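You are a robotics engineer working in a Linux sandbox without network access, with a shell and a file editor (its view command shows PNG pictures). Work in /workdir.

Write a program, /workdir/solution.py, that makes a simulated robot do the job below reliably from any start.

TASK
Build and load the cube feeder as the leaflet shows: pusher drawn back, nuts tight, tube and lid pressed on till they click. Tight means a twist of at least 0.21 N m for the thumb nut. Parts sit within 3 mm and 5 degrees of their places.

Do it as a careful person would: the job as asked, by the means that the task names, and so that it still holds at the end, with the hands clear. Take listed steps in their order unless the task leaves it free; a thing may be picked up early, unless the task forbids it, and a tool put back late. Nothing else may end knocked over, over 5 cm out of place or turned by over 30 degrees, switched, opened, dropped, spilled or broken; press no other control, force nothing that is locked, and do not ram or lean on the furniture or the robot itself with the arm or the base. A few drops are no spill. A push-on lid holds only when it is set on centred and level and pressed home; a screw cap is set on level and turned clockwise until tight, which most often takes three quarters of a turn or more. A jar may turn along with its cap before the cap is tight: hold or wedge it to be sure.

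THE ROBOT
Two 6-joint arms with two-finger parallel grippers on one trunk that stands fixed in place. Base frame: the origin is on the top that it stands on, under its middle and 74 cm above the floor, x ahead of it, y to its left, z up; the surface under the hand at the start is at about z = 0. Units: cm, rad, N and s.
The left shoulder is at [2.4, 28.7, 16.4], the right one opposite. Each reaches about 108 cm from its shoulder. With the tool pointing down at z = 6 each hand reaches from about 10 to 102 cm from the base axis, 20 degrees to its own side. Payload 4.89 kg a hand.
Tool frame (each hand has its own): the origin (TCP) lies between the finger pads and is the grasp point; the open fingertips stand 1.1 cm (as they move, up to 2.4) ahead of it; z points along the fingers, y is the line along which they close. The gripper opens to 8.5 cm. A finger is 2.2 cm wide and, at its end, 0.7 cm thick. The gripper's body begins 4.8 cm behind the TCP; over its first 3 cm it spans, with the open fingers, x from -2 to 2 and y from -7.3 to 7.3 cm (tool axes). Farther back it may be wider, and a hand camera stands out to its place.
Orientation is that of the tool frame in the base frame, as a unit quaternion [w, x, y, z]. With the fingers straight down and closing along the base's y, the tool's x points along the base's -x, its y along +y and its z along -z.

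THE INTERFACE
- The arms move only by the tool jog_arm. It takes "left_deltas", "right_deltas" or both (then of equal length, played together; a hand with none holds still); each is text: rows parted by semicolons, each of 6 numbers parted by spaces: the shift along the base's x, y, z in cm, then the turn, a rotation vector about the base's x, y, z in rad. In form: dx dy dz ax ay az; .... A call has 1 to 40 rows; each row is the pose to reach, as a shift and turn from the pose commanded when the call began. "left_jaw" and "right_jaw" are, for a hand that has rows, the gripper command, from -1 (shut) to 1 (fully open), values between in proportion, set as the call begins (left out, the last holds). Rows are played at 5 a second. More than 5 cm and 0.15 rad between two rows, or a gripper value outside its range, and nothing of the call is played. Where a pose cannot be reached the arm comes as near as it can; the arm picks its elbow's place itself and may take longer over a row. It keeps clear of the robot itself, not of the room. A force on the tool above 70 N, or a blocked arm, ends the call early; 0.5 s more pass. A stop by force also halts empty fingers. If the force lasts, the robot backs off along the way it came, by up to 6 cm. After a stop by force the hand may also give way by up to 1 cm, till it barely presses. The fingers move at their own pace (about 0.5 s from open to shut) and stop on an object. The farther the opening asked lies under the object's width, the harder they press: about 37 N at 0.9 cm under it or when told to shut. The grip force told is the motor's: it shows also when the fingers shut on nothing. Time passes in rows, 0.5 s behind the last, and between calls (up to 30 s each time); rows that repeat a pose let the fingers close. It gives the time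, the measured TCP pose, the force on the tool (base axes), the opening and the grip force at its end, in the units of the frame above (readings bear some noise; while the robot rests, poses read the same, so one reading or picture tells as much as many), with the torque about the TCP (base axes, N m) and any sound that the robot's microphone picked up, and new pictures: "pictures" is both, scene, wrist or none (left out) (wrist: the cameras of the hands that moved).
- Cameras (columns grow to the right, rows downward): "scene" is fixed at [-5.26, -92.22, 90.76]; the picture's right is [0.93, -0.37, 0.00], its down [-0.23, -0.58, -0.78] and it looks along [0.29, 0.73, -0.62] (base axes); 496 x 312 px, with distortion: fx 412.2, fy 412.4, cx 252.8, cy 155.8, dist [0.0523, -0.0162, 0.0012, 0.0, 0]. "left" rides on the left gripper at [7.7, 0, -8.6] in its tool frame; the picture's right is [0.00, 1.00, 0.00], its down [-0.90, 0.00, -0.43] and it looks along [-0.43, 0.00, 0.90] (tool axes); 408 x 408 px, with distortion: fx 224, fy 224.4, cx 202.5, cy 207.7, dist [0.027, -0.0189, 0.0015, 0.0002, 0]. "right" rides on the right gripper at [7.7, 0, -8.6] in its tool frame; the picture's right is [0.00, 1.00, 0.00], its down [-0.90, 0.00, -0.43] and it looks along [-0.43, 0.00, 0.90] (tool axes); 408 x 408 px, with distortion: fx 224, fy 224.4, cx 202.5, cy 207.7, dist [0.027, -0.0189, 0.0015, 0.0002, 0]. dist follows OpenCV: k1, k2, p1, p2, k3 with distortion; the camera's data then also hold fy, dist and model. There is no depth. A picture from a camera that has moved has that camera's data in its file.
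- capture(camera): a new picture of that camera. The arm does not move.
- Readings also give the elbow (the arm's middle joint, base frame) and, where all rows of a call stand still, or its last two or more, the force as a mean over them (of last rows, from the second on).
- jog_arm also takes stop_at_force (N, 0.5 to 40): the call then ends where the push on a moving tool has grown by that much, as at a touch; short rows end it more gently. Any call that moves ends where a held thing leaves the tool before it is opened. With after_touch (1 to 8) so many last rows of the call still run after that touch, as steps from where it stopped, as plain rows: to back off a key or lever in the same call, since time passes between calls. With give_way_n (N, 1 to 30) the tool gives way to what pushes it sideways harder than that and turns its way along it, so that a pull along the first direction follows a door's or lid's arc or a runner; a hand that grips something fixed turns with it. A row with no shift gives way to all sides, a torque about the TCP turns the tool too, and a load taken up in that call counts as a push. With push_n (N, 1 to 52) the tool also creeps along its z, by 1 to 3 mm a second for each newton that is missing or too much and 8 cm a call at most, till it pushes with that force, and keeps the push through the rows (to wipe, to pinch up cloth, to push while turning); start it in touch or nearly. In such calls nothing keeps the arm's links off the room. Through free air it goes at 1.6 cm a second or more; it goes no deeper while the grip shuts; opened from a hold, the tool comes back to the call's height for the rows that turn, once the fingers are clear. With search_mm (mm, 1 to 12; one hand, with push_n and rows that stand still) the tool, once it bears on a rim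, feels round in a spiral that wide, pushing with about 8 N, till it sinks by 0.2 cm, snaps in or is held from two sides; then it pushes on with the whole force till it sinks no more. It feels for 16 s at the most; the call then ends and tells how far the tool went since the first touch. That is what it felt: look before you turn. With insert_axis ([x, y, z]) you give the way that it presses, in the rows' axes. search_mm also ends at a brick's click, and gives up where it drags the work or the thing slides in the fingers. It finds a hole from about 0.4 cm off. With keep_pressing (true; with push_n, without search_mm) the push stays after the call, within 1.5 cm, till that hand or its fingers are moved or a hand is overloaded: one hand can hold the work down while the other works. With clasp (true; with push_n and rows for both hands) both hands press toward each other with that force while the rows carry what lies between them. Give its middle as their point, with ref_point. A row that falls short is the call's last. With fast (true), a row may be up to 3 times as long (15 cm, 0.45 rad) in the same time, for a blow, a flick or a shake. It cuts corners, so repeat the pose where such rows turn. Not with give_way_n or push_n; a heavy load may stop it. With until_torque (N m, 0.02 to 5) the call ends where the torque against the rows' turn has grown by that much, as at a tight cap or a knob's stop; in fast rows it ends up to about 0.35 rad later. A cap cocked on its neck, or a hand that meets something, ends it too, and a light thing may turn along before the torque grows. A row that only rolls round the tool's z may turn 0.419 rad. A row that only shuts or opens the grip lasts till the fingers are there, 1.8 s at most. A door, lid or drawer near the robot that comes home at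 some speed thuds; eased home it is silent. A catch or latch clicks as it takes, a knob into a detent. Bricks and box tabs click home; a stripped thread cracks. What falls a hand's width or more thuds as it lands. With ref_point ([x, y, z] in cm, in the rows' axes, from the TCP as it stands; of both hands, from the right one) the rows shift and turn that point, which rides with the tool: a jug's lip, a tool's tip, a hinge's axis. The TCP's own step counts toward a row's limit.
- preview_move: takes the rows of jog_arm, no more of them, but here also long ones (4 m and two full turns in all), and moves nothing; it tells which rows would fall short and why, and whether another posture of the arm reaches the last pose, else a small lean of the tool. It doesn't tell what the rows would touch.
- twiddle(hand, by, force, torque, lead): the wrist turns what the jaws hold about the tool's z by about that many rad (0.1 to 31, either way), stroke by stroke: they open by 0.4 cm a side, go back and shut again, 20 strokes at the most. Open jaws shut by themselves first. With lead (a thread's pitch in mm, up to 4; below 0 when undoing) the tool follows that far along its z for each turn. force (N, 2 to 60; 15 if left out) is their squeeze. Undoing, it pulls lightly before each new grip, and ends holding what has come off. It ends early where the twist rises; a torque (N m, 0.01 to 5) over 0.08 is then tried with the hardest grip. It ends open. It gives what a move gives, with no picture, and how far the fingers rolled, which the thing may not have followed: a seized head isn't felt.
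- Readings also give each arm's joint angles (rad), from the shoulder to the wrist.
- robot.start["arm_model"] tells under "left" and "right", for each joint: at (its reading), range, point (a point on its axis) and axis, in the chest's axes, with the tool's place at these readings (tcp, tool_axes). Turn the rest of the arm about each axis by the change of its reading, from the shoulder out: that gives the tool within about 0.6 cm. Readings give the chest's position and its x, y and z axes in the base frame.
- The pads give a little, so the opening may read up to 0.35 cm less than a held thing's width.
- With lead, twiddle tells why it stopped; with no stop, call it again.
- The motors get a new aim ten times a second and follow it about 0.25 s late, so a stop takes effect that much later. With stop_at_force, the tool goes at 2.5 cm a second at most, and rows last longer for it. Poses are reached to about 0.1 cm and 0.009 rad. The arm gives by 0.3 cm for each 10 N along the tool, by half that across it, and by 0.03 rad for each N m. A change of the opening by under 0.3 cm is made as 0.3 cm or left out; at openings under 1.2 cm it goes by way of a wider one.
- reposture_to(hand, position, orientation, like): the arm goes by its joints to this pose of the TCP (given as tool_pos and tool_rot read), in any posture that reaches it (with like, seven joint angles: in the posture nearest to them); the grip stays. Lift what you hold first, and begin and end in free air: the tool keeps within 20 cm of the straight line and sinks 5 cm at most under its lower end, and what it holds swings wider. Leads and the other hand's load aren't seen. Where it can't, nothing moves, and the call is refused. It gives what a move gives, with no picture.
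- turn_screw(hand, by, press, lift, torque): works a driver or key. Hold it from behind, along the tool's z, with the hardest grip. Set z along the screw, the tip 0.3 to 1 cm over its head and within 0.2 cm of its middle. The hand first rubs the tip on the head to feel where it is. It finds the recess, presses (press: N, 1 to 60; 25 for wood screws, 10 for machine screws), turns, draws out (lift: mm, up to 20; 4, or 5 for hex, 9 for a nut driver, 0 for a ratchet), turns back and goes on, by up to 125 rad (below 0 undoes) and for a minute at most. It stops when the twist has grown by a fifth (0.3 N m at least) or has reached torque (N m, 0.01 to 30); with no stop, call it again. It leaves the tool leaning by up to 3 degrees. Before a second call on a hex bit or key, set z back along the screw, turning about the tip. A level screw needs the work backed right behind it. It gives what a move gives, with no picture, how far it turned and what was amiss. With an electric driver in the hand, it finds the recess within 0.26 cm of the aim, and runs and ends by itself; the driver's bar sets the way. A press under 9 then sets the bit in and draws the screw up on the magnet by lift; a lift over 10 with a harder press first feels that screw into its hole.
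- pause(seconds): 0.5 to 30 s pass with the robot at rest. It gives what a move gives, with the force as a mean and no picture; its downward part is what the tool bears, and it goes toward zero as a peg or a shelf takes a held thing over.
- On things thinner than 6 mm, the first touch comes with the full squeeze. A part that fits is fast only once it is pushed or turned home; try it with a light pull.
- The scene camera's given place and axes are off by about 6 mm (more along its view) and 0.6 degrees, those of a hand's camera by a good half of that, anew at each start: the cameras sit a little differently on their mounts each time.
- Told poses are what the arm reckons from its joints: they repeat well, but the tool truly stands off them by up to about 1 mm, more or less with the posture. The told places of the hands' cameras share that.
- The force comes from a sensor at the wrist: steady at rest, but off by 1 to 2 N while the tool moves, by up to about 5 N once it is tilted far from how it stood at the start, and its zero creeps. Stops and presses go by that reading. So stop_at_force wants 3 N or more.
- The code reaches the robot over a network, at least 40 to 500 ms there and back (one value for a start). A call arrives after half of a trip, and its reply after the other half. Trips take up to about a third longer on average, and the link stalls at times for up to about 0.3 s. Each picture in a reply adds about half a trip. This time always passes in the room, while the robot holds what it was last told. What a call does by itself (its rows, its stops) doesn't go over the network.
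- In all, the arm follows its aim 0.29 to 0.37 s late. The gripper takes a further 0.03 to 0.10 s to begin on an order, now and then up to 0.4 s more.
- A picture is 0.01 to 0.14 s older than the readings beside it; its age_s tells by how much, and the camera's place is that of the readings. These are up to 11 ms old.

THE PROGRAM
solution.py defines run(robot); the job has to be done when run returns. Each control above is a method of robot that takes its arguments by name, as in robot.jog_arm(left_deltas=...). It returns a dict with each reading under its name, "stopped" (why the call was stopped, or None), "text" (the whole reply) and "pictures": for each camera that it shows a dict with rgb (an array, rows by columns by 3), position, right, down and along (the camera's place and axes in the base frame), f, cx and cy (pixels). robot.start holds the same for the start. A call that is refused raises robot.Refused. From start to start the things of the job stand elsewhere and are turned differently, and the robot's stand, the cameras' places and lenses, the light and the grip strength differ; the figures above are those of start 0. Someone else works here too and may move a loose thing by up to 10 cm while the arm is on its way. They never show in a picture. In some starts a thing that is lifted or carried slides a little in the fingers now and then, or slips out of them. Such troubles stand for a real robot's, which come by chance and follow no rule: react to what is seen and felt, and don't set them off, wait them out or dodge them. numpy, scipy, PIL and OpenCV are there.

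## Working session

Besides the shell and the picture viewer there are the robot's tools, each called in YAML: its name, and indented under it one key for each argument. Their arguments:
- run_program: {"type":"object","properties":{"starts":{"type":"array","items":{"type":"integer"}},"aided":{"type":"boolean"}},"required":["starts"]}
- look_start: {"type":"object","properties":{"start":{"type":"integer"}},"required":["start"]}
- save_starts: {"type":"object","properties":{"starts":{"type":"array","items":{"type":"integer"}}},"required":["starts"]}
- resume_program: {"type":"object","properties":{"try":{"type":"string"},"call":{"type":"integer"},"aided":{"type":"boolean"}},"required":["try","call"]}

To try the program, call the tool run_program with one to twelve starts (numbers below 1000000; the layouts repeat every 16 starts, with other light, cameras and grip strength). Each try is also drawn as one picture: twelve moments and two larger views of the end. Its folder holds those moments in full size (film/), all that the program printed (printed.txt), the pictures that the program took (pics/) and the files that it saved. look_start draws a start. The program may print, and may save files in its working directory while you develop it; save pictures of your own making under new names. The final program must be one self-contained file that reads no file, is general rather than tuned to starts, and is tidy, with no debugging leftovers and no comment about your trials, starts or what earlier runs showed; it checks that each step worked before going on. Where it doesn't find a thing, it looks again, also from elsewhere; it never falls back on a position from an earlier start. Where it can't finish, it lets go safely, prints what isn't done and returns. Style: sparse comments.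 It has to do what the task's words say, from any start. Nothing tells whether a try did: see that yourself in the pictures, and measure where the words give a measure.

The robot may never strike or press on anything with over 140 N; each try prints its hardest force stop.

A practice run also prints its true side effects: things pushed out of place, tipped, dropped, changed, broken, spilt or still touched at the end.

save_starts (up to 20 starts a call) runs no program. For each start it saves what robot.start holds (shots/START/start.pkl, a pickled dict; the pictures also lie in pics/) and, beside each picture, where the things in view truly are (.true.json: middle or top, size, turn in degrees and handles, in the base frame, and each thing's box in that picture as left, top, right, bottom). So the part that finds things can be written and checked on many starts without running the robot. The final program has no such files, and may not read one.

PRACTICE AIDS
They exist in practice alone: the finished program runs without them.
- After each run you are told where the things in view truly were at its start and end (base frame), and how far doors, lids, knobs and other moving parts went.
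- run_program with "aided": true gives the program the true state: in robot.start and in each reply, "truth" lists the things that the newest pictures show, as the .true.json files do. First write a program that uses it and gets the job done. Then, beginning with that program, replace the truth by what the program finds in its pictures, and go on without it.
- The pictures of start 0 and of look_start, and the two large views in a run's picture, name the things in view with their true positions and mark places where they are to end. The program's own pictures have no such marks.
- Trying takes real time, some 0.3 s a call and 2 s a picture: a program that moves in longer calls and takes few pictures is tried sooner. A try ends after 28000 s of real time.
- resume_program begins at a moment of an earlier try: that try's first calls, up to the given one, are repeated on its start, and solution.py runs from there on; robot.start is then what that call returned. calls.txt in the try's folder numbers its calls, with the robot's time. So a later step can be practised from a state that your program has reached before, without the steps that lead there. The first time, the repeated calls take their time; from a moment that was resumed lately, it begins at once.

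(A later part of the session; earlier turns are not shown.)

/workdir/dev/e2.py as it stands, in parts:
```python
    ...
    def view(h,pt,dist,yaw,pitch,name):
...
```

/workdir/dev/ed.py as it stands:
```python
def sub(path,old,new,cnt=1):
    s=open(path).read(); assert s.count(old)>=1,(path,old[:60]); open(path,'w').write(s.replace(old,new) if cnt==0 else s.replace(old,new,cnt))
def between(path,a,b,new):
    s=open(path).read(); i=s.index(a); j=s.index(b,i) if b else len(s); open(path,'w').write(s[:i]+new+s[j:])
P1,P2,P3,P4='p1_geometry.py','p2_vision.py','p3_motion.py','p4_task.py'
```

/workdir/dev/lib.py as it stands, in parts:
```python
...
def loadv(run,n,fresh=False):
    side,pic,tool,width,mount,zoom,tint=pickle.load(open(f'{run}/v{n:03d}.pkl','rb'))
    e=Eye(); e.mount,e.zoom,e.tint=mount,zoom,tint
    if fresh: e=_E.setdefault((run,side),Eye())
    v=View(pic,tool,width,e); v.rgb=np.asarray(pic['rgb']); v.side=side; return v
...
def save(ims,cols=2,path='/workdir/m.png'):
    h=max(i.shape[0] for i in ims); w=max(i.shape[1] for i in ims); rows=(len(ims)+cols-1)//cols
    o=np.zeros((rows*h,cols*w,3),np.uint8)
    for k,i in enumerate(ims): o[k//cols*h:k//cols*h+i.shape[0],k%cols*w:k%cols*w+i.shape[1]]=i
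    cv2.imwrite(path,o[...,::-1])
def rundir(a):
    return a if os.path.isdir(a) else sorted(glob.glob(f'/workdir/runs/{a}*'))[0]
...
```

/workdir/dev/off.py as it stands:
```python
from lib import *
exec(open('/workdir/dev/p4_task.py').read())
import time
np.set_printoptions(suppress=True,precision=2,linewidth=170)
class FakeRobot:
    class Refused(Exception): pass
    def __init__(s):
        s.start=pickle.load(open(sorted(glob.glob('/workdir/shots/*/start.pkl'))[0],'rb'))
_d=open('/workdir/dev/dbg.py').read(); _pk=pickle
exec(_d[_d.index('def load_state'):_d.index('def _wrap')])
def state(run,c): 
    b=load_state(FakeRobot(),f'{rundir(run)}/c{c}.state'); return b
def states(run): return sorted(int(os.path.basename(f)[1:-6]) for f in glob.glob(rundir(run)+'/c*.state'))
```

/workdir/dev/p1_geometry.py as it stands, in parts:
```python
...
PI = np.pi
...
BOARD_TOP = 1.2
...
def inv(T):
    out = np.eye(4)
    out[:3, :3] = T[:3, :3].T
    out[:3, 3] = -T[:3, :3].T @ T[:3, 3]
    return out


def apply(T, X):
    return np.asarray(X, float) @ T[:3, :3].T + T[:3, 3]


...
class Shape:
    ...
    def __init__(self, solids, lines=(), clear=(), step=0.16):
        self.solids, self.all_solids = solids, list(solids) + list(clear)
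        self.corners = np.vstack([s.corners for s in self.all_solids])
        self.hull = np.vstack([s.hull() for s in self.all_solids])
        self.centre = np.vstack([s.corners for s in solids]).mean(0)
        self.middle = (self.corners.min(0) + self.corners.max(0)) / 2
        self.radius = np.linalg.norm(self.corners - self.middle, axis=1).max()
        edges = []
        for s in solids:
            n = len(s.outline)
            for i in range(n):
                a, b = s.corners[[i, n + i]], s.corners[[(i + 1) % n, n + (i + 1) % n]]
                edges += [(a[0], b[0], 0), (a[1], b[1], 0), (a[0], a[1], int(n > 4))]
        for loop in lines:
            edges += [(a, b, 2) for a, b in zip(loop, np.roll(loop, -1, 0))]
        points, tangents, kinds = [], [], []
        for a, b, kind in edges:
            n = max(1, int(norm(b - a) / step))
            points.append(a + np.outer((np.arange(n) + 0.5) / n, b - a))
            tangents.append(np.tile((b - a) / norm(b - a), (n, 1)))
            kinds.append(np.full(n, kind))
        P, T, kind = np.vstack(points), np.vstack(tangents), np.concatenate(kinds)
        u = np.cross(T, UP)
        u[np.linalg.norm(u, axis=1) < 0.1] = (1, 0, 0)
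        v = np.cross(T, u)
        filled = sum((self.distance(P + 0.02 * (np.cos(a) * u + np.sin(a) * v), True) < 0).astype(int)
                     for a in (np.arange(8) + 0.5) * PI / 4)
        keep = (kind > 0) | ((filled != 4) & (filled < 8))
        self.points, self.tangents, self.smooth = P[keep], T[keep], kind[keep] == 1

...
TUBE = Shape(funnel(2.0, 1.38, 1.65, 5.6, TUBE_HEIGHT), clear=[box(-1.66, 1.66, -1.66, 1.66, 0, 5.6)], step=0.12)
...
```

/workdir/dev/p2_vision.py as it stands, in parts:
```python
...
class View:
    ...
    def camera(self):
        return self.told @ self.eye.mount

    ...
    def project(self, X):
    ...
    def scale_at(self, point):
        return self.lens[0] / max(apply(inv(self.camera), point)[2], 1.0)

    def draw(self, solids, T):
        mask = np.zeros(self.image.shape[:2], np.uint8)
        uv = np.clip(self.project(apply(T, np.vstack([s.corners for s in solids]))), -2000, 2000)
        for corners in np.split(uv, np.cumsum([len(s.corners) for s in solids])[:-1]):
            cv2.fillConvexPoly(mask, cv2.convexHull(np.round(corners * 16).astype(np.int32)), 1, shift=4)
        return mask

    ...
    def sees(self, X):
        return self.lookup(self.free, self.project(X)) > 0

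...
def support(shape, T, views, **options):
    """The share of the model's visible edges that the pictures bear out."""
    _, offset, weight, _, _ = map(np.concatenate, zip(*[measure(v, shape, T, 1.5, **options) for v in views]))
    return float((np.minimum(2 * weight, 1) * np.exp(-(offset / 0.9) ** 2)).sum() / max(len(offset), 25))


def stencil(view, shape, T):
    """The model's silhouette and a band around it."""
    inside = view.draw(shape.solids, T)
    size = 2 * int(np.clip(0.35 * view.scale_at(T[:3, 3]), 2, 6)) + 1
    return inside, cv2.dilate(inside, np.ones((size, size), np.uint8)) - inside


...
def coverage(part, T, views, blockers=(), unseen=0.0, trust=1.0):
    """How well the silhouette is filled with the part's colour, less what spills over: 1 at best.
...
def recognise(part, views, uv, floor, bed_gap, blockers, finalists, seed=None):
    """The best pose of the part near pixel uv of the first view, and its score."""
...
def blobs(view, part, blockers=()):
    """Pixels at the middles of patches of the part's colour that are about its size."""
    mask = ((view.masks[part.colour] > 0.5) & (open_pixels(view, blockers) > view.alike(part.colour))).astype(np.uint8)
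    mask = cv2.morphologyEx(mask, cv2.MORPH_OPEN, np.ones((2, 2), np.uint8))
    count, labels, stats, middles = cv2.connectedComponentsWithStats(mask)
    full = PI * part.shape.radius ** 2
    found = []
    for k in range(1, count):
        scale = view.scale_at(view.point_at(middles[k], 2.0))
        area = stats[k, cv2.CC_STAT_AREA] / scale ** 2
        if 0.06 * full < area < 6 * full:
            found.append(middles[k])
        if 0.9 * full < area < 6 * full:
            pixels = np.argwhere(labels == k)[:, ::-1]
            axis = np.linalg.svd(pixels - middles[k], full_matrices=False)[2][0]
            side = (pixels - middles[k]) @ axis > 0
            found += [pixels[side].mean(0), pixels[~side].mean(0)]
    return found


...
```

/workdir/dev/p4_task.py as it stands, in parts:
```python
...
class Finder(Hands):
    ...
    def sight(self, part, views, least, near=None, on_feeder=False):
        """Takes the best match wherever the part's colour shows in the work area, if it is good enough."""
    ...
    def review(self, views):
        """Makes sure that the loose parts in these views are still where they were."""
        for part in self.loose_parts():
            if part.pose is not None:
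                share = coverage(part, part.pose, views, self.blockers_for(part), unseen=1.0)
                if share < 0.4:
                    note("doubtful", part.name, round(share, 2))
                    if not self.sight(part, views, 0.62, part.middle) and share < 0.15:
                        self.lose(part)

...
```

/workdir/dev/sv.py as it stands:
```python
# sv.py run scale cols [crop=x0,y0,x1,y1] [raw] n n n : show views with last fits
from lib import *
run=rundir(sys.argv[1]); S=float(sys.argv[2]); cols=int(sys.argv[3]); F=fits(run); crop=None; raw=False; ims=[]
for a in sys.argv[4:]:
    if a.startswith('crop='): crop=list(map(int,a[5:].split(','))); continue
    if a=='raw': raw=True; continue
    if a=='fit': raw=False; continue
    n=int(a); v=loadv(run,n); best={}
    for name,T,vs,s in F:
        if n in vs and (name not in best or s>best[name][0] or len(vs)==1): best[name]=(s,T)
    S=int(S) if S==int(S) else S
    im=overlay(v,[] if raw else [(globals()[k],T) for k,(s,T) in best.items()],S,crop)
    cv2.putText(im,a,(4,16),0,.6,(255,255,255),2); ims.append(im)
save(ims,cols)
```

View /workdir/m.png

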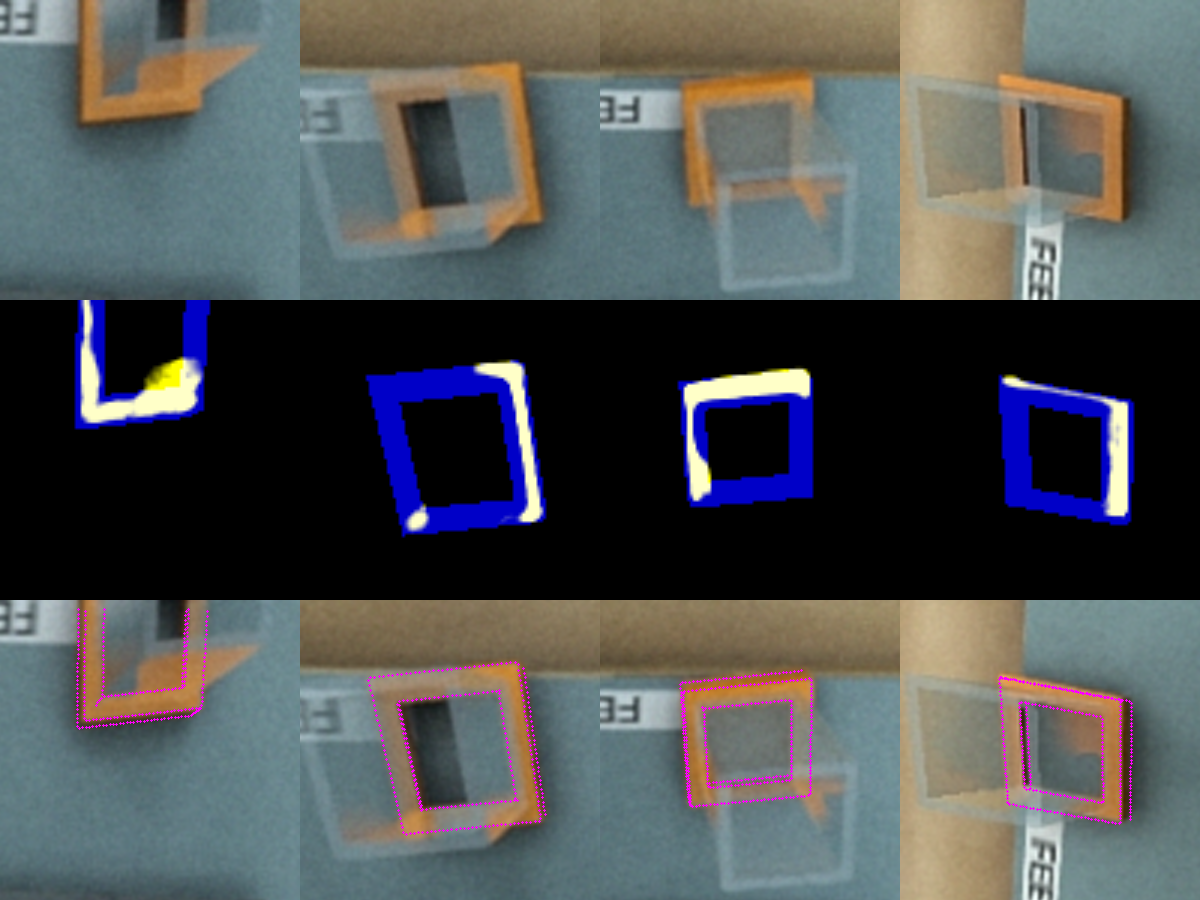

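```bash
cd /workdir/dev && python3 - <<'E'
from ed import *
sub(P1,"""        self.solids, self.all_solids = solids, list(solids) + list(clear)
""","""        self.solids, self.clear, self.all_solids = solids, clear, list(solids) + list(clear)
""")
sub(P2,'''    """The model's silhouette and a band around it."""
    inside = view.draw(shape.solids, T)
    size = 2 * int(np.clip(0.35 * view.scale_at(T[:3, 3]), 2, 6)) + 1
    return inside, cv2.dilate(inside, np.ones((size, size), np.uint8)) - inside
''','''    """The model's silhouette and a band around it, less what its own clear walls veil."""
    inside = view.draw(shape.solids, T)
    size = 2 * int(np.clip(0.35 * view.scale_at(T[:3, 3]), 2, 6)) + 1
    band = cv2.dilate(inside, np.ones((size, size), np.uint8)) - inside
    if shape.clear and apply(inv(T), view.camera[:3, 3])[2] < shape.clear[0].z1:
        plain = 1 - view.draw(shape.clear, T)
        return inside & plain, band & plain
    return inside, band
''')
E
cat > t2.py <<'E'
from off import *
R=rundir('030_start3')
b=state('030_start3',max(x for x in states('030_start3') if x<458)); part=b.parts['tube']
V=[loadv(R,n) for n in (127,128)]
part.pose=None
s,T=recognise(part,V,V[0].project((26.1,2.4,2))[0],BOARD_TOP,b.bench.bed_gap,[],10)
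print(s,apply(T,TUBE.middle))
for n in (95,127,128,126,110,111,112):
    v=loadv(R,n); print(n,coverage(part,T,[v],unseen=-1),support(TUBE,T,[v]))
for ns,onf in (((94,95),0),((98,99,100,101),0),((104,105,106,107),0),((108,109),1),((111,112),0),((115,116,117,118),0),((121,122,123,124),0),((129,130),0),((133,134,135,136),0),((139,140,141,142),0),((145,146,147,148),0)):
    part.pose=None; b.sight(part,[loadv(R,n) for n in ns],0.6,on_feeder=onf)
E
python3 t2.py
```

```text
0.6895195321394556 [26.06  2.37  4.58]
95 0.5709227919578552 0.6234998632938673
127 0.7035999848430318 0.7100272438877373
128 0.7768057182222187 0.8090921578969409
126 0.5494556522834699 0.5492221978052485
110 0.0 0.7323958498313792
111 0.39962299249094463 0.6665013555711643
112 0.6246376468537161 0.7001501355373968
sighted tube 0 [(0.66, [26.4, 2.3, 4.6], 172)]
sighted tube 0 [(0.55, [26.2, 2.5, 4.5], 177), (0.5, [26.1, 2.4, 4.3], 178)]
sighted tube 0 []
sighted tube 1 [(0.7, [26.1, 2.5, 4.6], 179), (0.37, [27.6, 2.6, 4.3], 148)]
sighted tube 0 [(0.52, [52.6, -15.3, 3.6], 36)]
sighted tube 0 [(0.01, [26.2, 3.3, 3.2], 151), (-0.89, [25.1, 34.9, 1.9], 156)]
sighted tube 0 [(0.51, [26.2, 2.4, 4.5], 180)]
sighted tube 0 []
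sighted tube 0 [(0.55, [26.2, 2.5, 4.6], 179), (-0.02, [29.8, 36.0, 1.6], 78)]
sighted tube 0 [(0.52, [26.2, 2.4, 4.5], 180)]
sighted tube 0 [(-0.19, [30.4, 34.9, 1.4], 87), (-0.59, [25.8, 33.5, 2.4], 156)]
```

```bash
cd /workdir/dev && python3 - <<'E'
from ed import *
sub(P2,"""    full = PI * part.shape.radius ** 2
""","""    full = PI * part.shape.radius ** 2 * (0.4 if part.shape.clear else 1)
""")
sub(P4,"""                if share < 0.4:
""","""                if share < 0.4 and support(part.shape, part.pose, views) < 0.6:
""")
E
python3 t2.py | tail -11; cat p3_motion.py; sed -n 1,99p p1_geometry.py; sed -n 231,320p p1_geometry.py
```

```text
sighted tube 0 [(0.66, [26.4, 2.3, 4.6], 172)]
sighted tube 0 [(0.55, [26.2, 2.5, 4.5], 177), (0.5, [26.1, 2.4, 4.3], 178)]
sighted tube 0 [(0.3, [26.4, -3.7, 3.2], 89), (0.14, [26.4, 4.1, 4.4], 147)]
sighted tube 1 [(0.7, [26.1, 2.5, 4.6], 179), (0.37, [27.6, 2.6, 4.3], 148)]
sighted tube 0 [(0.61, [26.1, 2.5, 4.5], 180), (0.52, [52.6, -15.3, 3.6], 36)]
sighted tube 0 [(0.5, [26.1, 2.4, 4.3], 180), (0.5, [26.1, 2.4, 4.3], 180)]
sighted tube 0 [(0.51, [26.2, 2.4, 4.5], 180), (0.24, [25.1, 32.1, 3.9], 158)]
sighted tube 0 [(0.61, [26.1, 2.6, 4.6], 177)]
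sighted tube 0 [(0.55, [26.2, 2.5, 4.6], 179), (0.47, [26.1, 2.4, 4.3], 178)]
sighted tube 0 [(0.52, [26.2, 2.4, 4.5], 180), (0.31, [25.1, 32.0, 3.7], 159)]
sighted tube 0 [(0.55, [26.2, 2.4, 4.5], 179), (-0.02, [26.0, 3.8, 3.0], 161)]


# ---------------------------------------------------------------- arms

class Trouble(Exception):
    """A step did not go as planned and may be tried again."""


def screw(point, axis, angle):
    T = np.eye(4)
    T[:3, :3] = cv2.Rodrigues(axis * angle)[0]
    T[:3, 3] = point - T[:3, :3] @ point
    return T


def least_distance(A, B):
    return np.linalg.norm(A[:, None] - B[None], axis=2).min()


def rods(*points):
    return np.vstack([np.linspace(a, b, 12) for a, b in zip(points, points[1:])])


def upper_links(joints):
    return rods(joints[0] * (1, 1, 0), joints[0], joints[1], joints[2] + joints[1] - joints[0])


MAST = rods(np.zeros(3), 30 * UP, 60 * UP)
HAND_TIPS = [(8, 0, -10), (0, 6, -5), (0, -6, -5), (0, 4, 0), (0, -4, 0), (0, 0, -14)]


class Arm:
    def __init__(self, robot, side, readings):
        self.robot, self.side, self.readings, self.eye = robot, side, readings, Eye()
        self.sign = 1 if side == "left" else -1
        self.part = self.grasp = self.grip = None
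        self.calibrated = False
        self.missed, self.heard = [], ""
        model = robot.start["arm_model"][side]
        chest = pose(robot.start["chest position"])
        chest[:3, :3] = np.array(robot.start["chest axes"], float).T
        self.live = [i for i, axis in enumerate(model["axis"]) if norm(axis) > 0.5]
        self.points = apply(chest, np.array(model["point"])[self.live])
        self.axes = np.array([chest[:3, :3] @ model["axis"][i] / norm(model["axis"][i]) for i in self.live])
        self.q0, self.range = np.array(model["at"])[self.live], np.array(model["range"])[self.live]
        self.tool0 = self.tool
        self.roll_sign = np.sign(self.axes[-1] @ self.tool0[:3, 2])
        self.rest = placed(DOWN, (40, self.sign * 44, 30))
        self.neighbour = upper_links(self.forward(self.inverse(self.rest))[2]) * (1, -1, 1)

    def reading(self, name):
        return self.readings[f"{self.side}_{name}"]

    @property
    def tool(self):
        w, x, y, z = self.reading("tool_rot")
        return pose(self.reading("tool_pos"), Rotation.from_quat([x, y, z, w]).as_rotvec())

    @property
    def width(self):
        return float(np.clip(self.reading("grip_width"), 0, FULL_OPEN))

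    @property
    def force(self):
        return np.array(self.reading("force"), float)

    @property
    def twist(self):
        """The torque that resists a clockwise turn of the tool."""
        return -float(self.tool[:3, 2] @ self.reading("ft_torque"))

    @property
    def joints(self):
        return np.array(self.reading("joint angles"), float)[self.live]

    @property
    def holding(self):
        return self.part is not None and self.width > self.grasp.width - 0.6 and self.reading("finger_force") > 5

    @property
    def overlap(self):
        return overlap(self.part.shape, self.grip, self.grasp.width)

    def forward(self, q):
        T, columns = np.eye(4), []
        for point, axis, angle in zip(self.points, self.axes, q - self.q0):
            columns.append((apply(T, point), T[:3, :3] @ axis))
            T = T @ screw(point, axis, angle)
        T = T @ self.tool0
        points, axes = map(np.array, zip(*columns))
        return T, np.c_[np.cross(axes, T[:3, 3] - points) / 30, axes].T, points

    def inverse(self, goal):
        q = self.q0.copy()
        q[-1] += self.roll_sign * yaw_of(inv(self.tool0) @ goal)
        for _ in range(30):
            T, J, _ = self.forward(q)
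            error = np.r_[(goal[:3, 3] - T[:3, 3]) / 30, turn_between(T, goal)]
            if norm(error) < 2e-3:
                q[-1] = wrap(q[-1])
                return q
            step = np.linalg.solve(J.T @ J + 1e-3 * np.eye(6), J.T @ error)
            q += step / max(1, np.abs(step).max() / 0.4)
        return None

    def clear_of_robot(self, q, spare):
        tool, _, joints = self.forward(q)
        own, wrist, hand = upper_links(joints), rods(*joints[3:]), apply(tool, HAND_TIPS)
        return all(least_distance(A, B) > least + spare for A, B, least in (
            (wrist[12:], own[:12], 19.6), (wrist[:12], own[:12], 15.5), (hand, own, 11.5), (wrist, MAST, 10),
            (hand, MAST, 9), (wrist, self.neighbour, 18), (hand, self.neighbour, 12.5)))

    def solve(self, goal, spare=0.6, roll_margin=0.25):
        """Joint angles for this tool pose in the arm's own posture, or None where it cannot be taken."""
        if any(norm(goal[:3, 3] - T[:3, 3]) < 3 and norm(turn_between(goal, T)) < 0.25 for T in self.missed):
            return None
        q = self.inverse(goal)
        if q is None or abs(np.sin(q[4])) < 0.35 or q[3] > 3.0:
            return None
        margin = np.r_[np.full(5, 0.02 + 0.04 * spare), roll_margin]
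        within = (q > self.range[:, 0] + margin) & (q < self.range[:, 1] - margin)
        return q if within.all() and self.clear_of_robot(q, spare) else None

    def call(self, control, **arguments):
        try:
            reply = getattr(self.robot, control)(**arguments)
        except self.robot.Refused as refusal:
            raise Trouble(f"{control} was refused: {refusal}")
        self.readings.update(reply)
        self.heard += str(reply.get("heard") or "")
        return reply

    def play(self, deltas, width=None, **options):
        if width is not None:
            options[f"{self.side}_jaw"] = float(np.clip(2 * width / FULL_OPEN - 1, -1, 1))
        rows = ";".join(" ".join(f"{v:.4f}" for v in row) for row in deltas)
        return self.call("jog_arm", **{f"{self.side}_deltas": rows}, **options)

    def jog(self, goals, width=None, **options):
        start = self.tool
        return self.play([np.r_[T[:3, 3] - start[:3, 3], turn_between(start, T)] for T in goals], width, **options)

    def line(self, A, B, roll=0.0, stride=4.0):
        """Poses from A to B, on which the wrist's last joint takes the given roll."""
        unrolled = B @ rot_z(-roll)
        turn = norm(turn_between(A, unrolled)) + abs(roll)
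        n = int(np.ceil(max(norm(B[:3, 3] - A[:3, 3]) / stride, turn / 0.135, 1)))
        return [blend(A, unrolled, s) @ rot_z(s * roll) for s in np.arange(1, n + 1) / n]

    def follow(self, goals, width=None):
        goals = list(goals)
        while goals:
            start, n = self.tool, min(len(goals), 40)
            if norm(goals[0][:3, 3] - start[:3, 3]) > 4.9 or norm(turn_between(start, goals[0])) > 0.148:
                goals = self.line(start, goals[0]) + goals[1:]
                continue
            stopped = self.jog(goals[:n], width)["stopped"]
            if stopped:
                raise Trouble(f"the {self.side} arm was stopped: {stopped}")
            goals = goals[n:]

    def move(self, goal, width=None, stride=4.0):
        self.follow(self.line(self.tool, goal, stride=stride), width)

    def back_off(self, distance):
        self.move(self.tool @ pose((0, 0, -distance)), stride=1.5)

    def set_width(self, width):
        self.follow([self.tool] * 2, width)

    def feel(self, goal, force, stride=0.3):
        """Goes toward goal till the tool meets that force; tells whether it did."""
        stride = max(stride, norm(goal[:3, 3] - self.tool[:3, 3]) / 38)
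        stopped = self.jog(self.line(self.tool, goal, stride=stride), stop_at_force=force)["stopped"]
        if stopped and "force" not in stopped:
            raise Trouble(f"the {self.side} arm was stopped: {stopped}")
        return bool(stopped)

    def press(self, force, seconds=1.0, **options):
        return self.play(np.zeros((int(5 * seconds), 6)), push_n=force, **options)

    def roll(self, angle, shift=np.zeros(3), width=None, **options):
        """Shifts while the fingers move, then rolls about the tool's own axis."""
        axis, n = self.tool[:3, 2], int(np.ceil(abs(angle) / 0.4))
        shares = np.r_[np.zeros(0 if width is None else 3), np.arange(1, n + 1) / max(n, 1)]
        return self.play([np.r_[shift, s * angle * axis] for s in shares], width, **options)

    def steady_twist(self):
        self.call("pause", seconds=0.5)
        return self.twist

    def roll_left(self):
        """How far the wrist can still roll clockwise."""
        return self.range[-1, 1] - 0.12 - self.roll_sign * self.joints[-1]

    def settle(self, goal, point=(0, 0, 0), tolerance=0.035):
        """Trims the pose till this point of the tool stands over its goal."""
        for trial in range(6):
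            error = apply(goal, point) - apply(self.tool, point)
            turn = turn_between(self.tool, goal)
            if norm(error[:2]) < tolerance + 0.006 * trial and abs(error[2]) < 0.12 and norm(turn) < 0.008:
                return
            gain = 1.0 if norm(error) > 0.15 else 0.7
            step = np.r_[gain * error, turn * (norm(turn) > 0.005)]
            self.move(nudged(self.tool, apply(self.tool, point), step), stride=1.0)

    def look(self):
        picture = self.call("capture", camera=self.side)["pictures"][self.side]
        return View(picture, self.tool, self.width, self.eye)


# ---------------------------------------------------------------- what is in the way

def body_margin(points):
    return np.clip(-0.2 * (points[:, 2] + 1), 0, 0.8)


class Bench:
    """Where things are, and how near a set of points comes to them."""

    def __init__(self):
        self.parts = kit_parts()
        self.board = self.leaflet = self.base = None
        self.clutter = np.zeros((len(MAP_X), len(MAP_Y)), np.float32)
        self.bad_spots = []

    def assembly(self, without=None):
        return [(BASE, self.base)] + [(p.shape, p.pose) for p in self.parts.values() if p.fitted and p is not without]

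    def things(self, without=None):
        things = [(p.shape, p.pose) for p in self.parts.values() if p.pose is not None and p is not without]
        if self.base is not None:
            things.append((BASE, self.base))
        if self.leaflet is not None:
            things.append((LEAFLET, self.leaflet @ rot_x(PI / 2)))
        return things

    def ground_gap(self, X):
        gap = X[:, 2]
        return gap if self.board is None else np.minimum(gap, BOARD.distance(apply(inv(self.board), X)))

    def bed_gap(self, X):
        """How far these points float over, or sink into, what a loose part may lie on."""
        return min([self.ground_gap(X).min()] + [shape.distance(apply(inv(T), X), True).min() for shape, T in self.assembly()])

    def clutter_height(self, X):
        cells = np.round((X[:, :2] - cell_point(0, 0)) / CELL).astype(int)
        return self.clutter[tuple(np.clip(cells, 0, np.array(self.clutter.shape) - 1).T)]

    def cluttered(self, point):
        return bool(self.clutter_height(point[None])[0] > 0)

    def claim(self, part):
        """What was taken for clutter where the part lies was the part itself."""
        if self.cluttered(part.middle):
            x, y, _ = part.middle
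            self.clutter[np.hypot(MAP_X[:, None] - x, MAP_Y - y) < part.shape.radius + 1.3] = 0

    def part_gap(self, X, without=None):
        """Each point's distance from the nearest known thing; 3 at most."""
        gap = np.full(len(X), 3.0)
        for shape, T in self.things(without):
            local = apply(inv(T), X)
            near = np.linalg.norm(local - shape.middle, axis=1) < shape.radius + 3
            if near.any():
                gap[near] = np.minimum(gap[near], shape.distance(local[near]))
        return gap

    def gap(self, X, without=None):
        heights = self.clutter_height(X)
        return np.minimum(self.part_gap(X, without), np.where(heights > 0, X[:, 2] - heights, 3.0))

    def headroom(self, T, points):
        return (self.ground_gap(apply(T, points)) - body_margin(points)).min()

    def room(self, T, points, without=None):
        """The hand's distance from the ground and from things."""
        return self.headroom(T, points), (self.gap(apply(T, points), without) - body_margin(points)).min()

    def off_board(self, point):
        return (np.abs(apply(inv(self.board), (*point[:2], 0))[:2]) - np.array(BOARD_SIZE) / 2).max()

    def on_feeder(self, point):
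        x, y, _ = apply(inv(self.base), point)
        return abs(x) < 9 and abs(y) < 6.2

    def level_at(self, point):
        return BOARD_TOP if self.off_board(point) < 0 else 0.0

    def in_work_area(self, point):
        if self.off_board(point) > 16:
            return False
        x, y, _ = apply(inv(self.leaflet), point)
        return abs(y) > 21 or x < 0.5 * point[2] - 0.5

    def note_clutter(self, views):
        """Takes whatever is neither table, board nor part of the kit as standing in the way."""
        ground, seen = ground_map(views, ["wood", "board"], 0.6)
        cells = np.argwhere(seen & (ground < 0.3))
        X = np.c_[cell_point(*cells.T).T, np.zeros(len(cells))]
        known = BOARD.distance(apply(inv(self.board), X + 0.6 * UP)) < 1
        for view in views:
            drawn = sum(view.draw(shape.all_solids, T) for shape, T in self.things())
            known |= view.lookup(cv2.dilate(drawn, np.ones((7, 7), np.uint8)), view.project(X + 0.6 * UP)) > 0
        mask = np.zeros(ground.shape, np.uint8)
        mask[tuple(cells[~known].T)] = 1
        depth = cv2.distanceTransform(cv2.morphologyEx(mask, cv2.MORPH_OPEN, np.ones((2, 2), np.uint8)), cv2.DIST_L2, 3)
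        heights = np.where(depth > 0, np.clip(3.5 * (depth * CELL - 0.6), 1.4, 8), 0).astype(np.float32)
        self.clutter = cv2.dilate(heights, np.ones((3, 3), np.uint8))


# ---------------------------------------------------------------- grasps

X_AXIS, Y_AXIS = np.eye(3)[:2]
MOST_LEAN = 1.32
SLANTS = {LID: [rot_x(0.8)], BRIDGE: [rot_x(1.35)]}  # let go like this, they settle upright


class Grasp:
    """The pads close along axis on a point of the part; their tips pass it by depth along approach."""

    def __init__(self, point, axis, width, approach, depth, play=0.8):
        self.width, self.depth = width, depth
        self.opening = min(width + 2 * play, FULL_OPEN)
        self.play = play
        self.tool = pose(np.asarray(point, float) + (depth - reach_of(width)) * approach)
        self.tool[:3, :3] = np.c_[np.cross(axis, approach), axis, approach]


def round_axes(n):
    return [R[:3, 0] for R in spins(n)]


def fitting_grasps(part):
    """Grasps from straight above, with which the part can be put in its place."""
    point, axes, width, depth = {
        PUSHER: ((-2.4, 0, 2.6), [Y_AXIS, -Y_AXIS], 2.8, 1.0),
        BRIDGE: ((0, 0, 1.4), round_axes(4), 4.2, 0.42),
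        NUT: ((0, 0, 1.1), round_axes(12), 2.9, 0.4),
        TUBE: ((0, 0, 6.1), round_axes(4), 4.0, 0.9),
        CUBE: ((0, 0, 2.0), round_axes(4), 2.5, 0.5),
        LID: ((0, 0, 0.7), round_axes(4), 4.7, 0.45)}[part.shape]
    return [Grasp(point, axis, width, -UP, depth, play) for play in (0.9, 0.45) for axis in axes]


def pinches(shape):
    """Every pair of faces that the pads can hold: their middle, their normal and their distance."""
    return {
        PUSHER: [((-1.5, 0, 1.3), Y_AXIS, 2.8), ((-2.72, 0, 3.4), Y_AXIS, 2.8), ((-2.72, 0, 3.8), X_AXIS, 1.55),
                 ((0, 0, 1.3), X_AXIS, 7.0), ((-0.6, 0, 1.2), UP, 2.4), ((1.5, 0, 1.2), UP, 2.4),
                 ((1.5, 0, 1.2), Y_AXIS, 2.8)],
        BRIDGE: [((0, 0, 1.4), X_AXIS, 4.2), ((0, 0, 1.4), Y_AXIS, 4.2)]
        + [((0, y, 0.4), X_AXIS, 4.8) for y in (0, -3.8, 3.8)] + [((0, y, 0.4), UP, 0.8) for y in (-4, 4)],
        NUT: [((0, 0, z), axis, 2.9) for axis in round_axes(12)[:6] for z in (0.72, 1.1)] + [((0, 0, 0.75), UP, 1.5)],
        TUBE: [((0, 0, z), axis, w) for axis in (X_AXIS, Y_AXIS) for z, w in ((6.1, 4.0), (3.3, 3.3), (1.2, 3.3))],
        CUBE: [((0, 0, 1.25), axis, 2.5) for axis in (X_AXIS, Y_AXIS, UP)],
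        LID: [((0, 0, 0.6), axis, 4.7) for axis in (X_AXIS, Y_AXIS)]
        + [((0, 0, 1.85), axis, 1.95) for axis in round_axes(8)[:4]]}[shape]


@functools.cache
def handling_grasps(shape):
    """Grasps from all round each pinch, for setting a part down elsewhere or another way up."""
    grasps, depths = [], (0.6, 0.3, 0.05, -0.45) if shape is CUBE else (1.0, 0.6, 0.3, 0.05)
    for point, axis, width in pinches(shape):
        first = X_AXIS if abs(axis[2]) > 0.5 else -UP
        shut = hand_points(width + 0.25)
        for lean, depth in itertools.product(np.radians(np.arange(0, 360, 15)), depths):
            approach = pose(turn=axis * lean)[:3, :3] @ first
            if shape.distance(apply(Grasp(point, axis, width, approach, depth).tool, shut)).min() > 0.02:
                grasps += [Grasp(point, s * axis, width, approach, depth, play) for s in (1, -1) for play in (0.8, 0.4)]
    return grasps


def lean_of(tool):
    return PI - tilt_of(tool)


@functools.cache
def lay_downs(part, stage):
    """Cost, grasp and rest for each way to lay the part down: upright (stage 0), on a side (1) or upside down (2)."""
    faces = (FACES[:1] + SLANTS.get(part.shape, []), FACES[2:], FACES[1:2])[stage]
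    rests = {tuple((F @ S)[2, :3].round(2)): rest_at(part.shape, F @ S, (0, 0), 0) for F in faces for S in part.symmetries}
    pairs = []
    for R, grasp in itertools.product(rests.values(), handling_grasps(part.shape)):
        tool, points = R @ grasp.tool, hand_points(grasp.opening)
        if lean_of(tool) < MOST_LEAN and (apply(tool, points)[:, 2] - body_margin(points)).min() > 0.13:
            hold = min(grasp.depth, 0.8) + 0.4 * grasp.play - 0.04 * grasp.width
            pairs.append((lean_of(tool) ** 2 + 0.5 * apply(R, part.shape.middle)[2] - hold, grasp, R))
    return pairs
"""Builds and loads the cube feeder.

Every part is found in the hand cameras by fitting its 3-D model to the picture.
Poses are 4 x 4 matrices in the base frame; lengths are in cm, angles in rad.
"""
import collections
import contextlib
import functools
import itertools

import cv2
import numpy as np
from scipy.spatial import cKDTree
from scipy.spatial.transform import Rotation

PI = np.pi
UP = np.array([0.0, 0.0, 1.0])
BOARD_TOP = 1.2
BOARD_SIZE = (26.0, 56.0)


# ---------------------------------------------------------------- geometry

def pose(p=(0, 0, 0), turn=(0, 0, 0)):
    T = np.eye(4)
    T[:3, :3] = Rotation.from_rotvec(turn).as_matrix()
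    T[:3, 3] = p
    return T


def rot_x(a):
    return pose(turn=(a, 0, 0))


def rot_y(a):
    return pose(turn=(0, a, 0))


def rot_z(a):
    return pose(turn=(0, 0, a))


def spins(n):
    return [rot_z(2 * PI * k / n) for k in range(n)]


def inv(T):
    out = np.eye(4)
    out[:3, :3] = T[:3, :3].T
    out[:3, 3] = -T[:3, :3].T @ T[:3, 3]
    return out


def apply(T, X):
    return np.asarray(X, float) @ T[:3, :3].T + T[:3, 3]


def placed(T, p):
    out = T.copy()
    out[:3, 3] = p
    return out


def shifted(T, d):
    return placed(T, T[:3, 3] + d)


def turn_between(A, B):
    return Rotation.from_matrix(B[:3, :3] @ A[:3, :3].T).as_rotvec()


def blend(A, B, s):
    return placed(pose(turn=s * turn_between(A, B)) @ A, (1 - s) * A[:3, 3] + s * B[:3, 3])


def norm(v):
    return float(np.linalg.norm(v))


def wrap(a, period=2 * PI):
    return (a + period / 2) % period - period / 2


def yaw_of(T):
    return float(np.arctan2(T[1, 0] - T[0, 1], T[0, 0] + T[1, 1]))


def tilt_of(T):
    return float(np.arccos(np.clip(T[2, 2], -1, 1)))


DOWN = rot_y(PI)
FACES = [np.eye(4), rot_x(PI), rot_x(PI / 2), rot_x(-PI / 2), rot_y(PI / 2), rot_y(-PI / 2)]


def polygon(x, y, r, n, phase=0.0):
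    a = (np.arange(n) + phase) * 2 * PI / n
    return np.c_[x + r * np.cos(a), y + r * np.sin(a)]



def about_middle(shape, turns):
    return [pose(shape.middle) @ R @ pose(-shape.middle) for R in turns]


class Part:
    """A loose part. Its rests are the ways in which it may lie, each with the step and span of its turn."""

    def __init__(self, name, shape, colour, symmetries, rests):
        self.name, self.shape, self.colour = name, shape, colour
        self.symmetries = about_middle(shape, symmetries)
        self.rests = [rot_z(np.radians(a)) @ R for R, step, span in rests for a in np.arange(0, span, step)]
        self.pose = self.last_seen = None
        self.fitted = self.fast = self.done = self.sought = self.astray = False
        self.false_alarms, self.failures = [], 0

    @property
    def middle(self):
        return apply(self.pose, self.shape.middle)

    def most_upright(self, T):
        if self.shape is NUT and abs(T[2, 2]) < 0.99:
            return T @ rot_z(-np.arctan2(T[2, 0], T[2, 1]))  # it lies on one of its flats
        return max((T @ S for S in self.symmetries), key=lambda P: round(P[2, 2], 3))


def kit_parts():
    level, over, side = FACES[:3]
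    parts = [
        Part("pusher", PUSHER, "orange", spins(1),
             [(R, 12, 360) for R in (level, *FACES[2:], rot_y(PI + 0.45))]),
        Part("bridge", BRIDGE, "blue", spins(2),
             [(level, 10, 180), (over, 10, 180), (side, 15, 360), (rot_y(PI / 2), 12, 360), (rot_x(PI + 0.3), 12, 360)]),
        Part("tube", TUBE, "orange", spins(4), [(level, 10, 90), (over, 10, 90), (rot_x(PI / 2 - 0.06), 12, 360)]),
        Part("lid", LID, "dark", spins(4), [(level, 10, 90), (over, 10, 90), (side, 20, 360), (rot_x(2.3), 20, 360)])]
    for name in ("first nut", "second nut"):
        parts.append(Part(name, NUT, "dark", spins(12),
                          [(level, 10, 30), (over, 10, 30)] + [(rot_x(a), 30, 360) for a in (0.55, 1.0, PI / 2, 2.3)]))
    for colour in ("red", "yellow", "green"):
        parts.append(Part(colour + " cube", CUBE, colour, [F @ S for F in FACES for S in spins(4)],
                          [(level, 10, 90), (rot_x(0.5), 20, 360), (pose(turn=(0.675, 0.675, 0)), 20, 120)]))
    return {part.name: part for part in parts}


# ---------------------------------------------------------------- the gripper

FULL_OPEN = 8.5
CAMERA = pose((7.7, 0, -8.6)) @ rot_y(-0.4445) @ rot_z(PI / 2)


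def reach_of(width):
    """How far the fingertips stand ahead of the TCP at this opening."""
    return np.sqrt(5.7 ** 2 - (width / 2 - 0.6) ** 2) - 3.33


def finger_solids(width):
    y, tip = width / 2, reach_of(width)
    out = []
    for s in (1, -1):
        out += [box(-1.1, 1.1, s * y, s * (y + 0.75), tip - 3.75, tip),
                box(-0.75, 0.75, s * (y + 0.7), s * (y + 1.45), tip - 4.5, tip - 1.2),
                box(-1.9, 1.9, s * y, s * (y + 2.0), tip - 6.5, tip - 3.9),
                box(-1.4, 1.4, s * (y + 1.5), s * (y + 3.2), tip - 7.0, tip - 4.9)]
    return out


def skin(solid, step):
    low, high = solid.corners.min(0), solid.corners.max(0)
    axes = [np.linspace(a, b, int(np.ceil((b - a) / step)) + 1) for a, b in zip(low, high)]
    X = np.array(list(itertools.product(*axes)))
    return X[np.abs(solid.distance(X)) < 1e-6]


def ring_points(r, heights):
    return np.vstack([np.c_[polygon(0, 0, r, 12), np.full(12, z)] for z in heights])


HAND_BODY = np.vstack([skin(box(-2, 2, -7.3, 7.3, -9, -4.8), 2.0), skin(box(2, 10.5, -3, 3, -13, -7.2), 2.0),
                       ring_points(4.3, (-8, -11, -14, -17)), ring_points(6.0, (-20, -24, -28))])


@functools.lru_cache(64)
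def hand_points(width):
    steps = (0.55, 1.1, 1.5, 2.0) * 2
    return np.vstack([skin(s, step) for s, step in zip(finger_solids(width), steps)] + [HAND_BODY])
```

```bash
cd /workdir/runs; ls 030_start0 | grep -v -E "^v[0-9]+.pkl|^c[0-9]+.state" ; grep -H -E "dimple|nudged" 02[4-9]*/log.txt 030*/log.txt | cut -c1-110; ls ../shots | tr '\n' ' '; df -h /workdir | tail -1
```

```text
calls.txt
film
film.png
fits.pkl
log.txt
pics
printed.txt
solution.py
024_start15/log.txt:[c241 v62 470s] dimple 2.05 -0.2
024_start18/log.txt:[c234 v59 459s] dimple 2.55 0.04
024_start19/log.txt:[c312 v77 645s] dimple 1.99 -0.08
024_start24/log.txt:[c281 v65 528s] dimple 2.26 -0.0
024_start29/log.txt:[c301 v71 597s] dimple 2.09 -0.24
025_start32/log.txt:[c274 v57 576s] dimple 1.93 -0.28
025_start35/log.txt:[c257 v65 549s] dimple 2.2 0.08
025_start37/log.txt:[c273 v65 569s] dimple 2.02 -0.08
025_start38/log.txt:[c296 v67 640s] dimple 2.42 0.08
025_start45/log.txt:[c246 v61 513s] dimple 1.92 0.2
027_start12/log.txt:[c307 v78 557s] dimple 1.85 -0.04
027_start14/log.txt:[c460 v125 893s] dimple 2.25 -0.2
029_start2/log.txt:[c51 v14 851s] dimple 1.57 0.32
029_start2/log.txt:[c58 v14 870s] nudged 0.85 1 [0.08 0.02 0.07] [2.9 1.6 1.3]
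029_start2/log.txt:[c65 v16 878s] dimple 1.71 0.12
030_start0/log.txt:[c373 v99 902s] dimple 1.94 -0.04
030_start1/log.txt:[c436 v115 887s] dimple 1.95 0.28
030_start1/log.txt:[c442 v115 901s] nudged 0.85 1 [ 0.05 -0.12 -0.05] [ 0.3 -0.1  1.4]
030_start1/log.txt:[c449 v117 910s] dimple 2.07 0.04
030_start7/log.txt:[c365 v95 719s] dimple 2.07 -0.0
030_start9/log.txt:[c471 v129 991s] dimple 1.91 0.24
0 1 10 11 12 13 14 15 2 3 4 6 7 8 9 /dev/vda        252G  6.1G   76G   8% /
```

```bash
cd /workdir/runs; for d in 024_* 025_* 027_start14 030_start[0179]; do echo "$d $(grep 'confirm pusher' $d/log.txt | sed 's/.*pusher [0-9.]* [0-9.]* \[ *\([-0-9.]*\).*/\1/' | tr '\n' ' ') | $(grep dimple $d/log.txt | awk '{print $NF}' | tr '\n' ' ')"; done; cd ../dev; python3 sv.py 025_start32 1.2 4 raw 0 1 2 3 >/dev/null; ls ../start0 ../start0/pics
```

```text
024_start15 0.09 0.17 0.15  | -0.2 
024_start18 0.02 0.08 0.07  | 0.04 
024_start19 0.01 0.06 0.04  | -0.08 
024_start24 0. 0.02 0.02  | -0.0 
024_start29 0.09 0.1 0.07  | -0.24 
024_start37 0.02  | 
025_start32 0.01 0.02 0.01  | -0.28 
025_start35 -0. 0.01 0.04  | 0.08 
025_start36 0.03  | 
025_start37 -0. 0.03 0.03  | -0.08 
025_start38 -0.01 -0. -0.  | 0.08 
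025_start45 0.01 -0. 0.  | 0.2 
027_start14 0.03 0.05 0.02  | -0.2 
030_start0 -0.01 0.09 0.08  | -0.04 
030_start1 0.02 0.09 0.09  | 0.28 0.04 
030_start7 0. -0. -0.01  | -0.0 
030_start9 0.07 0.11 0.1  | 0.24 
../start0:
pics

../start0/pics:
000_left.json
000_left.png
000_right.json
000_right.png
000_scene.json
000_scene.png
```

look_start:
  start: 45

```text
time: 0.0
left_tool_pos: [38.71, -2.46, 34.42]
left_tool_rot: [0.0, -0.001, 1.0, 0.001]
left_force: [0.0, 0.0, 0.0]
left_ft_torque: [0.0, 0.0, 0.0]
left_grip_width: 8.53
left_finger_force: 0.1
left_joint angles: [0.691, 0.103, 0.0, 1.47, 1.571, 1.571, 0.693]
left_elbow: [8.89, 38.69, 58.69]
right_tool_pos: [50.18, -58.68, 32.97]
right_tool_rot: [0.0, -0.001, 1.0, -0.001]
right_force: [0.0, 0.0, 0.0]
right_ft_torque: [0.0, 0.0, 0.0]
right_grip_width: 8.53
right_finger_force: 0.1
right_joint angles: [-0.649, -0.093, 0.0, 1.703, 1.613, 1.573, -0.651]
right_elbow: [3.31, -39.11, 58.71]
chest position: [0.01, 0.01, 16.42]
chest axes: [[1.0, 0.0004, 0.0], [-0.0004, 1.0, 0.0], [0.0, 0.0, 1.0]]
pictures: runs/031_start45/pics/000_scene.png, runs/031_start45/pics/000_right.png, runs/031_start45/pics/000_left.png
```

View /workdir/runs/031_start45/pics/000_scene.png

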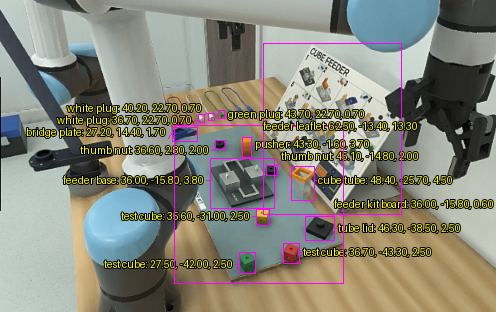

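```bash
cd /workdir/dev; cat > t3.py <<'E'
from lib import *
ims=[]
for r in ('025_start45','025_start32','024_start19','024_start24','025_start38','024_start29'):
    R=rundir(r); best=None
    for n in range(0,14):
        v=loadv(R,n)
        if n in (1,3): ims.append(cv2.resize(v.rgb[:200],None,fx=1.5,fy=1.5,interpolation=cv2.INTER_CUBIC)) if n==1 else None
save(ims,2)
E
python3 t3.py; cat ../shots/0/pics/000_scene.true.json | head -c 1500
```

```text
{"time_s": 0.0, "things": [{"name": "feeder base", "centre": [37.6, -0.9, 3.8], "size": [16.8, 11.2, 5.2], "yaw": -92.0, "tilt": 0, "foot_top_z": [1.2, 6.4], "box": [246, 157, 297, 199]}, {"name": "pusher", "centre": [35.8, 15.8, 3.7], "size": [7.0, 2.8, 5.0], "yaw": 96.0, "tilt": 0, "foot_top_z": [1.2, 6.2], "box": [238, 139, 254, 157]}, {"name": "bridge plate", "centre": [26.9, 4.2, 2.1], "size": [4.8, 10.6, 1.8], "yaw": -175.0, "tilt": 0, "foot_top_z": [1.2, 3.0], "box": [221, 164, 247, 188]}, {"name": "test cube", "centre": [53.2, -26.0, 1.3], "size": [2.5, 2.5, 2.5], "yaw": 178.0, "tilt": 90, "foot_top_z": [0.0, 2.5], "box": [348, 211, 361, 224]}, {"name": "test cube", "centre": [45.4, -21.3, 2.5], "size": [2.5, 2.5, 2.5], "yaw": 41.0, "tilt": 0, "foot_top_z": [1.2, 3.7], "box": [317, 204, 329, 217]}, {"name": "test cube", "centre": [24.8, -16.1, 2.5], "size": [2.5, 2.5, 2.5], "yaw": 78.0, "tilt": 0, "foot_top_z": [1.2, 3.7], "box": [246, 212, 256, 225]}, {"name": "thumb nut", "centre": [27.5, 15.7, 2.0], "size": [3.0, 3.0, 1.5], "yaw": -2.0, "tilt": 0, "foot_top_z": [1.2, 2.7], "box": [219, 150, 228, 157]}, {"name": "thumb nut", "centre": [26.8, 22.3, 2.0], "size": [3.0, 3.0, 1.5], "yaw": 45.0, "tilt": 0, "foot_top_z": [1.2, 2.7], "box": [212, 140, 221, 147]}, {"name": "cube tube", "centre": [48.9, -3.5, 4.5], "size":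 [4.0, 4.0, 6.6], "yaw": -125.0, "tilt": 0, "foot_top_z": [1.2, 7.8], "box": [299, 154, 313, 178]}, {"name": "tube lid", "centre": [30.5, -26.4, 2.5], "siz
```

View /workdir/m.png

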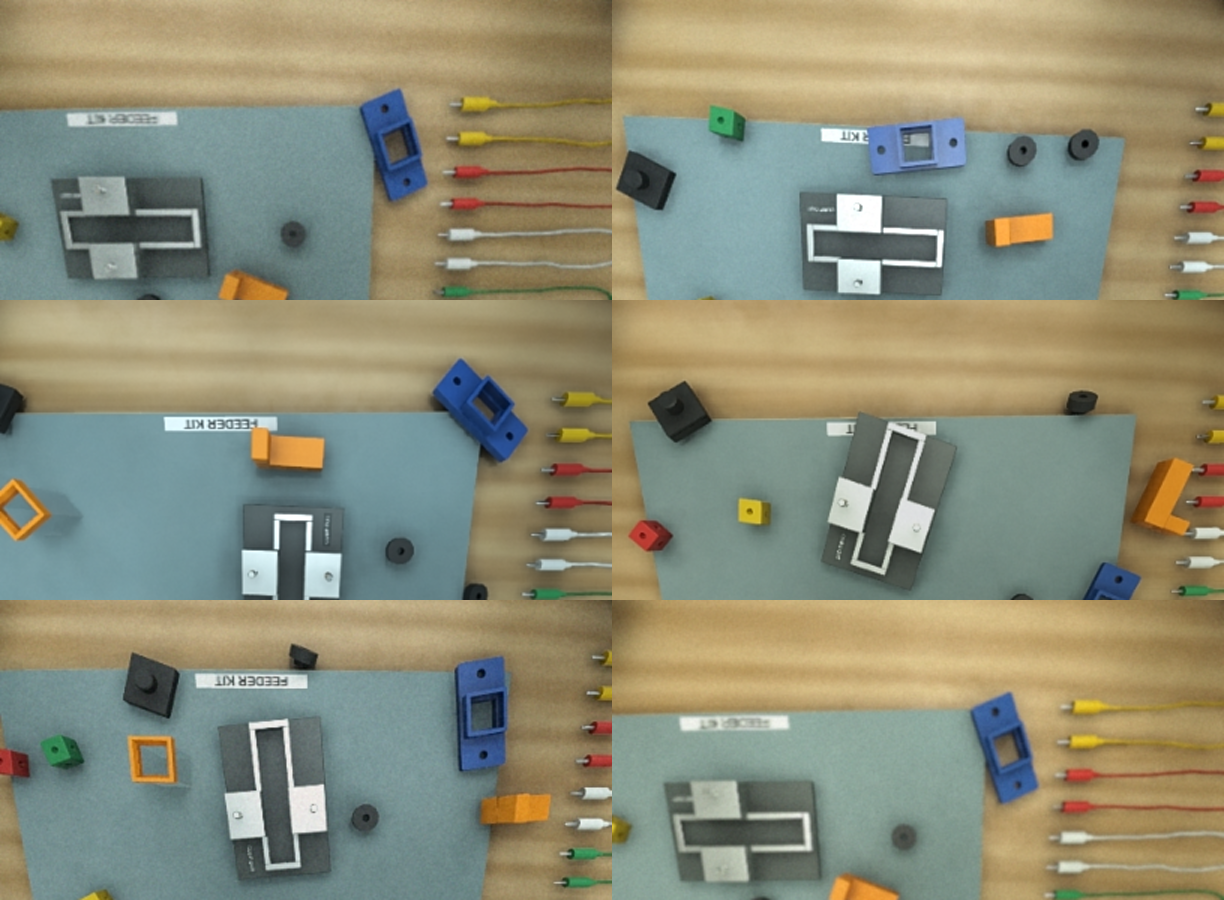

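```bash
cd /workdir/dev; cat > t3.py <<'E'
from off import *
ims=[]
for r in ('025_start45','025_start32','024_start19','024_start24','025_start38','024_start15','030_start1','030_start7'):
    R=rundir(r); b=state(r,states(r)[1]); L=b.bench.leaflet
    # leaflet plane: from lower edge leaning back
    us=np.linspace(20,-20,560); best=None
    for n in range(0,40):
        try: v=loadv(R,n)
        except Exception: break
        ws=np.linspace(1,0,380); U,W=np.meshgrid(us,ws)
        X=apply(L,np.c_[(W*13).ravel(),U.ravel(),(0.5+W*26).ravel()])
        s=v.sees(X[::97]).mean()*v.scale_at(X.mean(0))
        if best is None or s>best[0]: best=(s,v,X)
    s,v,X=best
    ims.append(cv2.remap(v.rgb,v.project(X).reshape(380,560,2).astype(np.float32),None,cv2.INTER_CUBIC))
save([cv2.resize(i,None,fx=.75,fy=.75) for i in ims],3)
E
python3 t3.py
```

```text
(no output)
```

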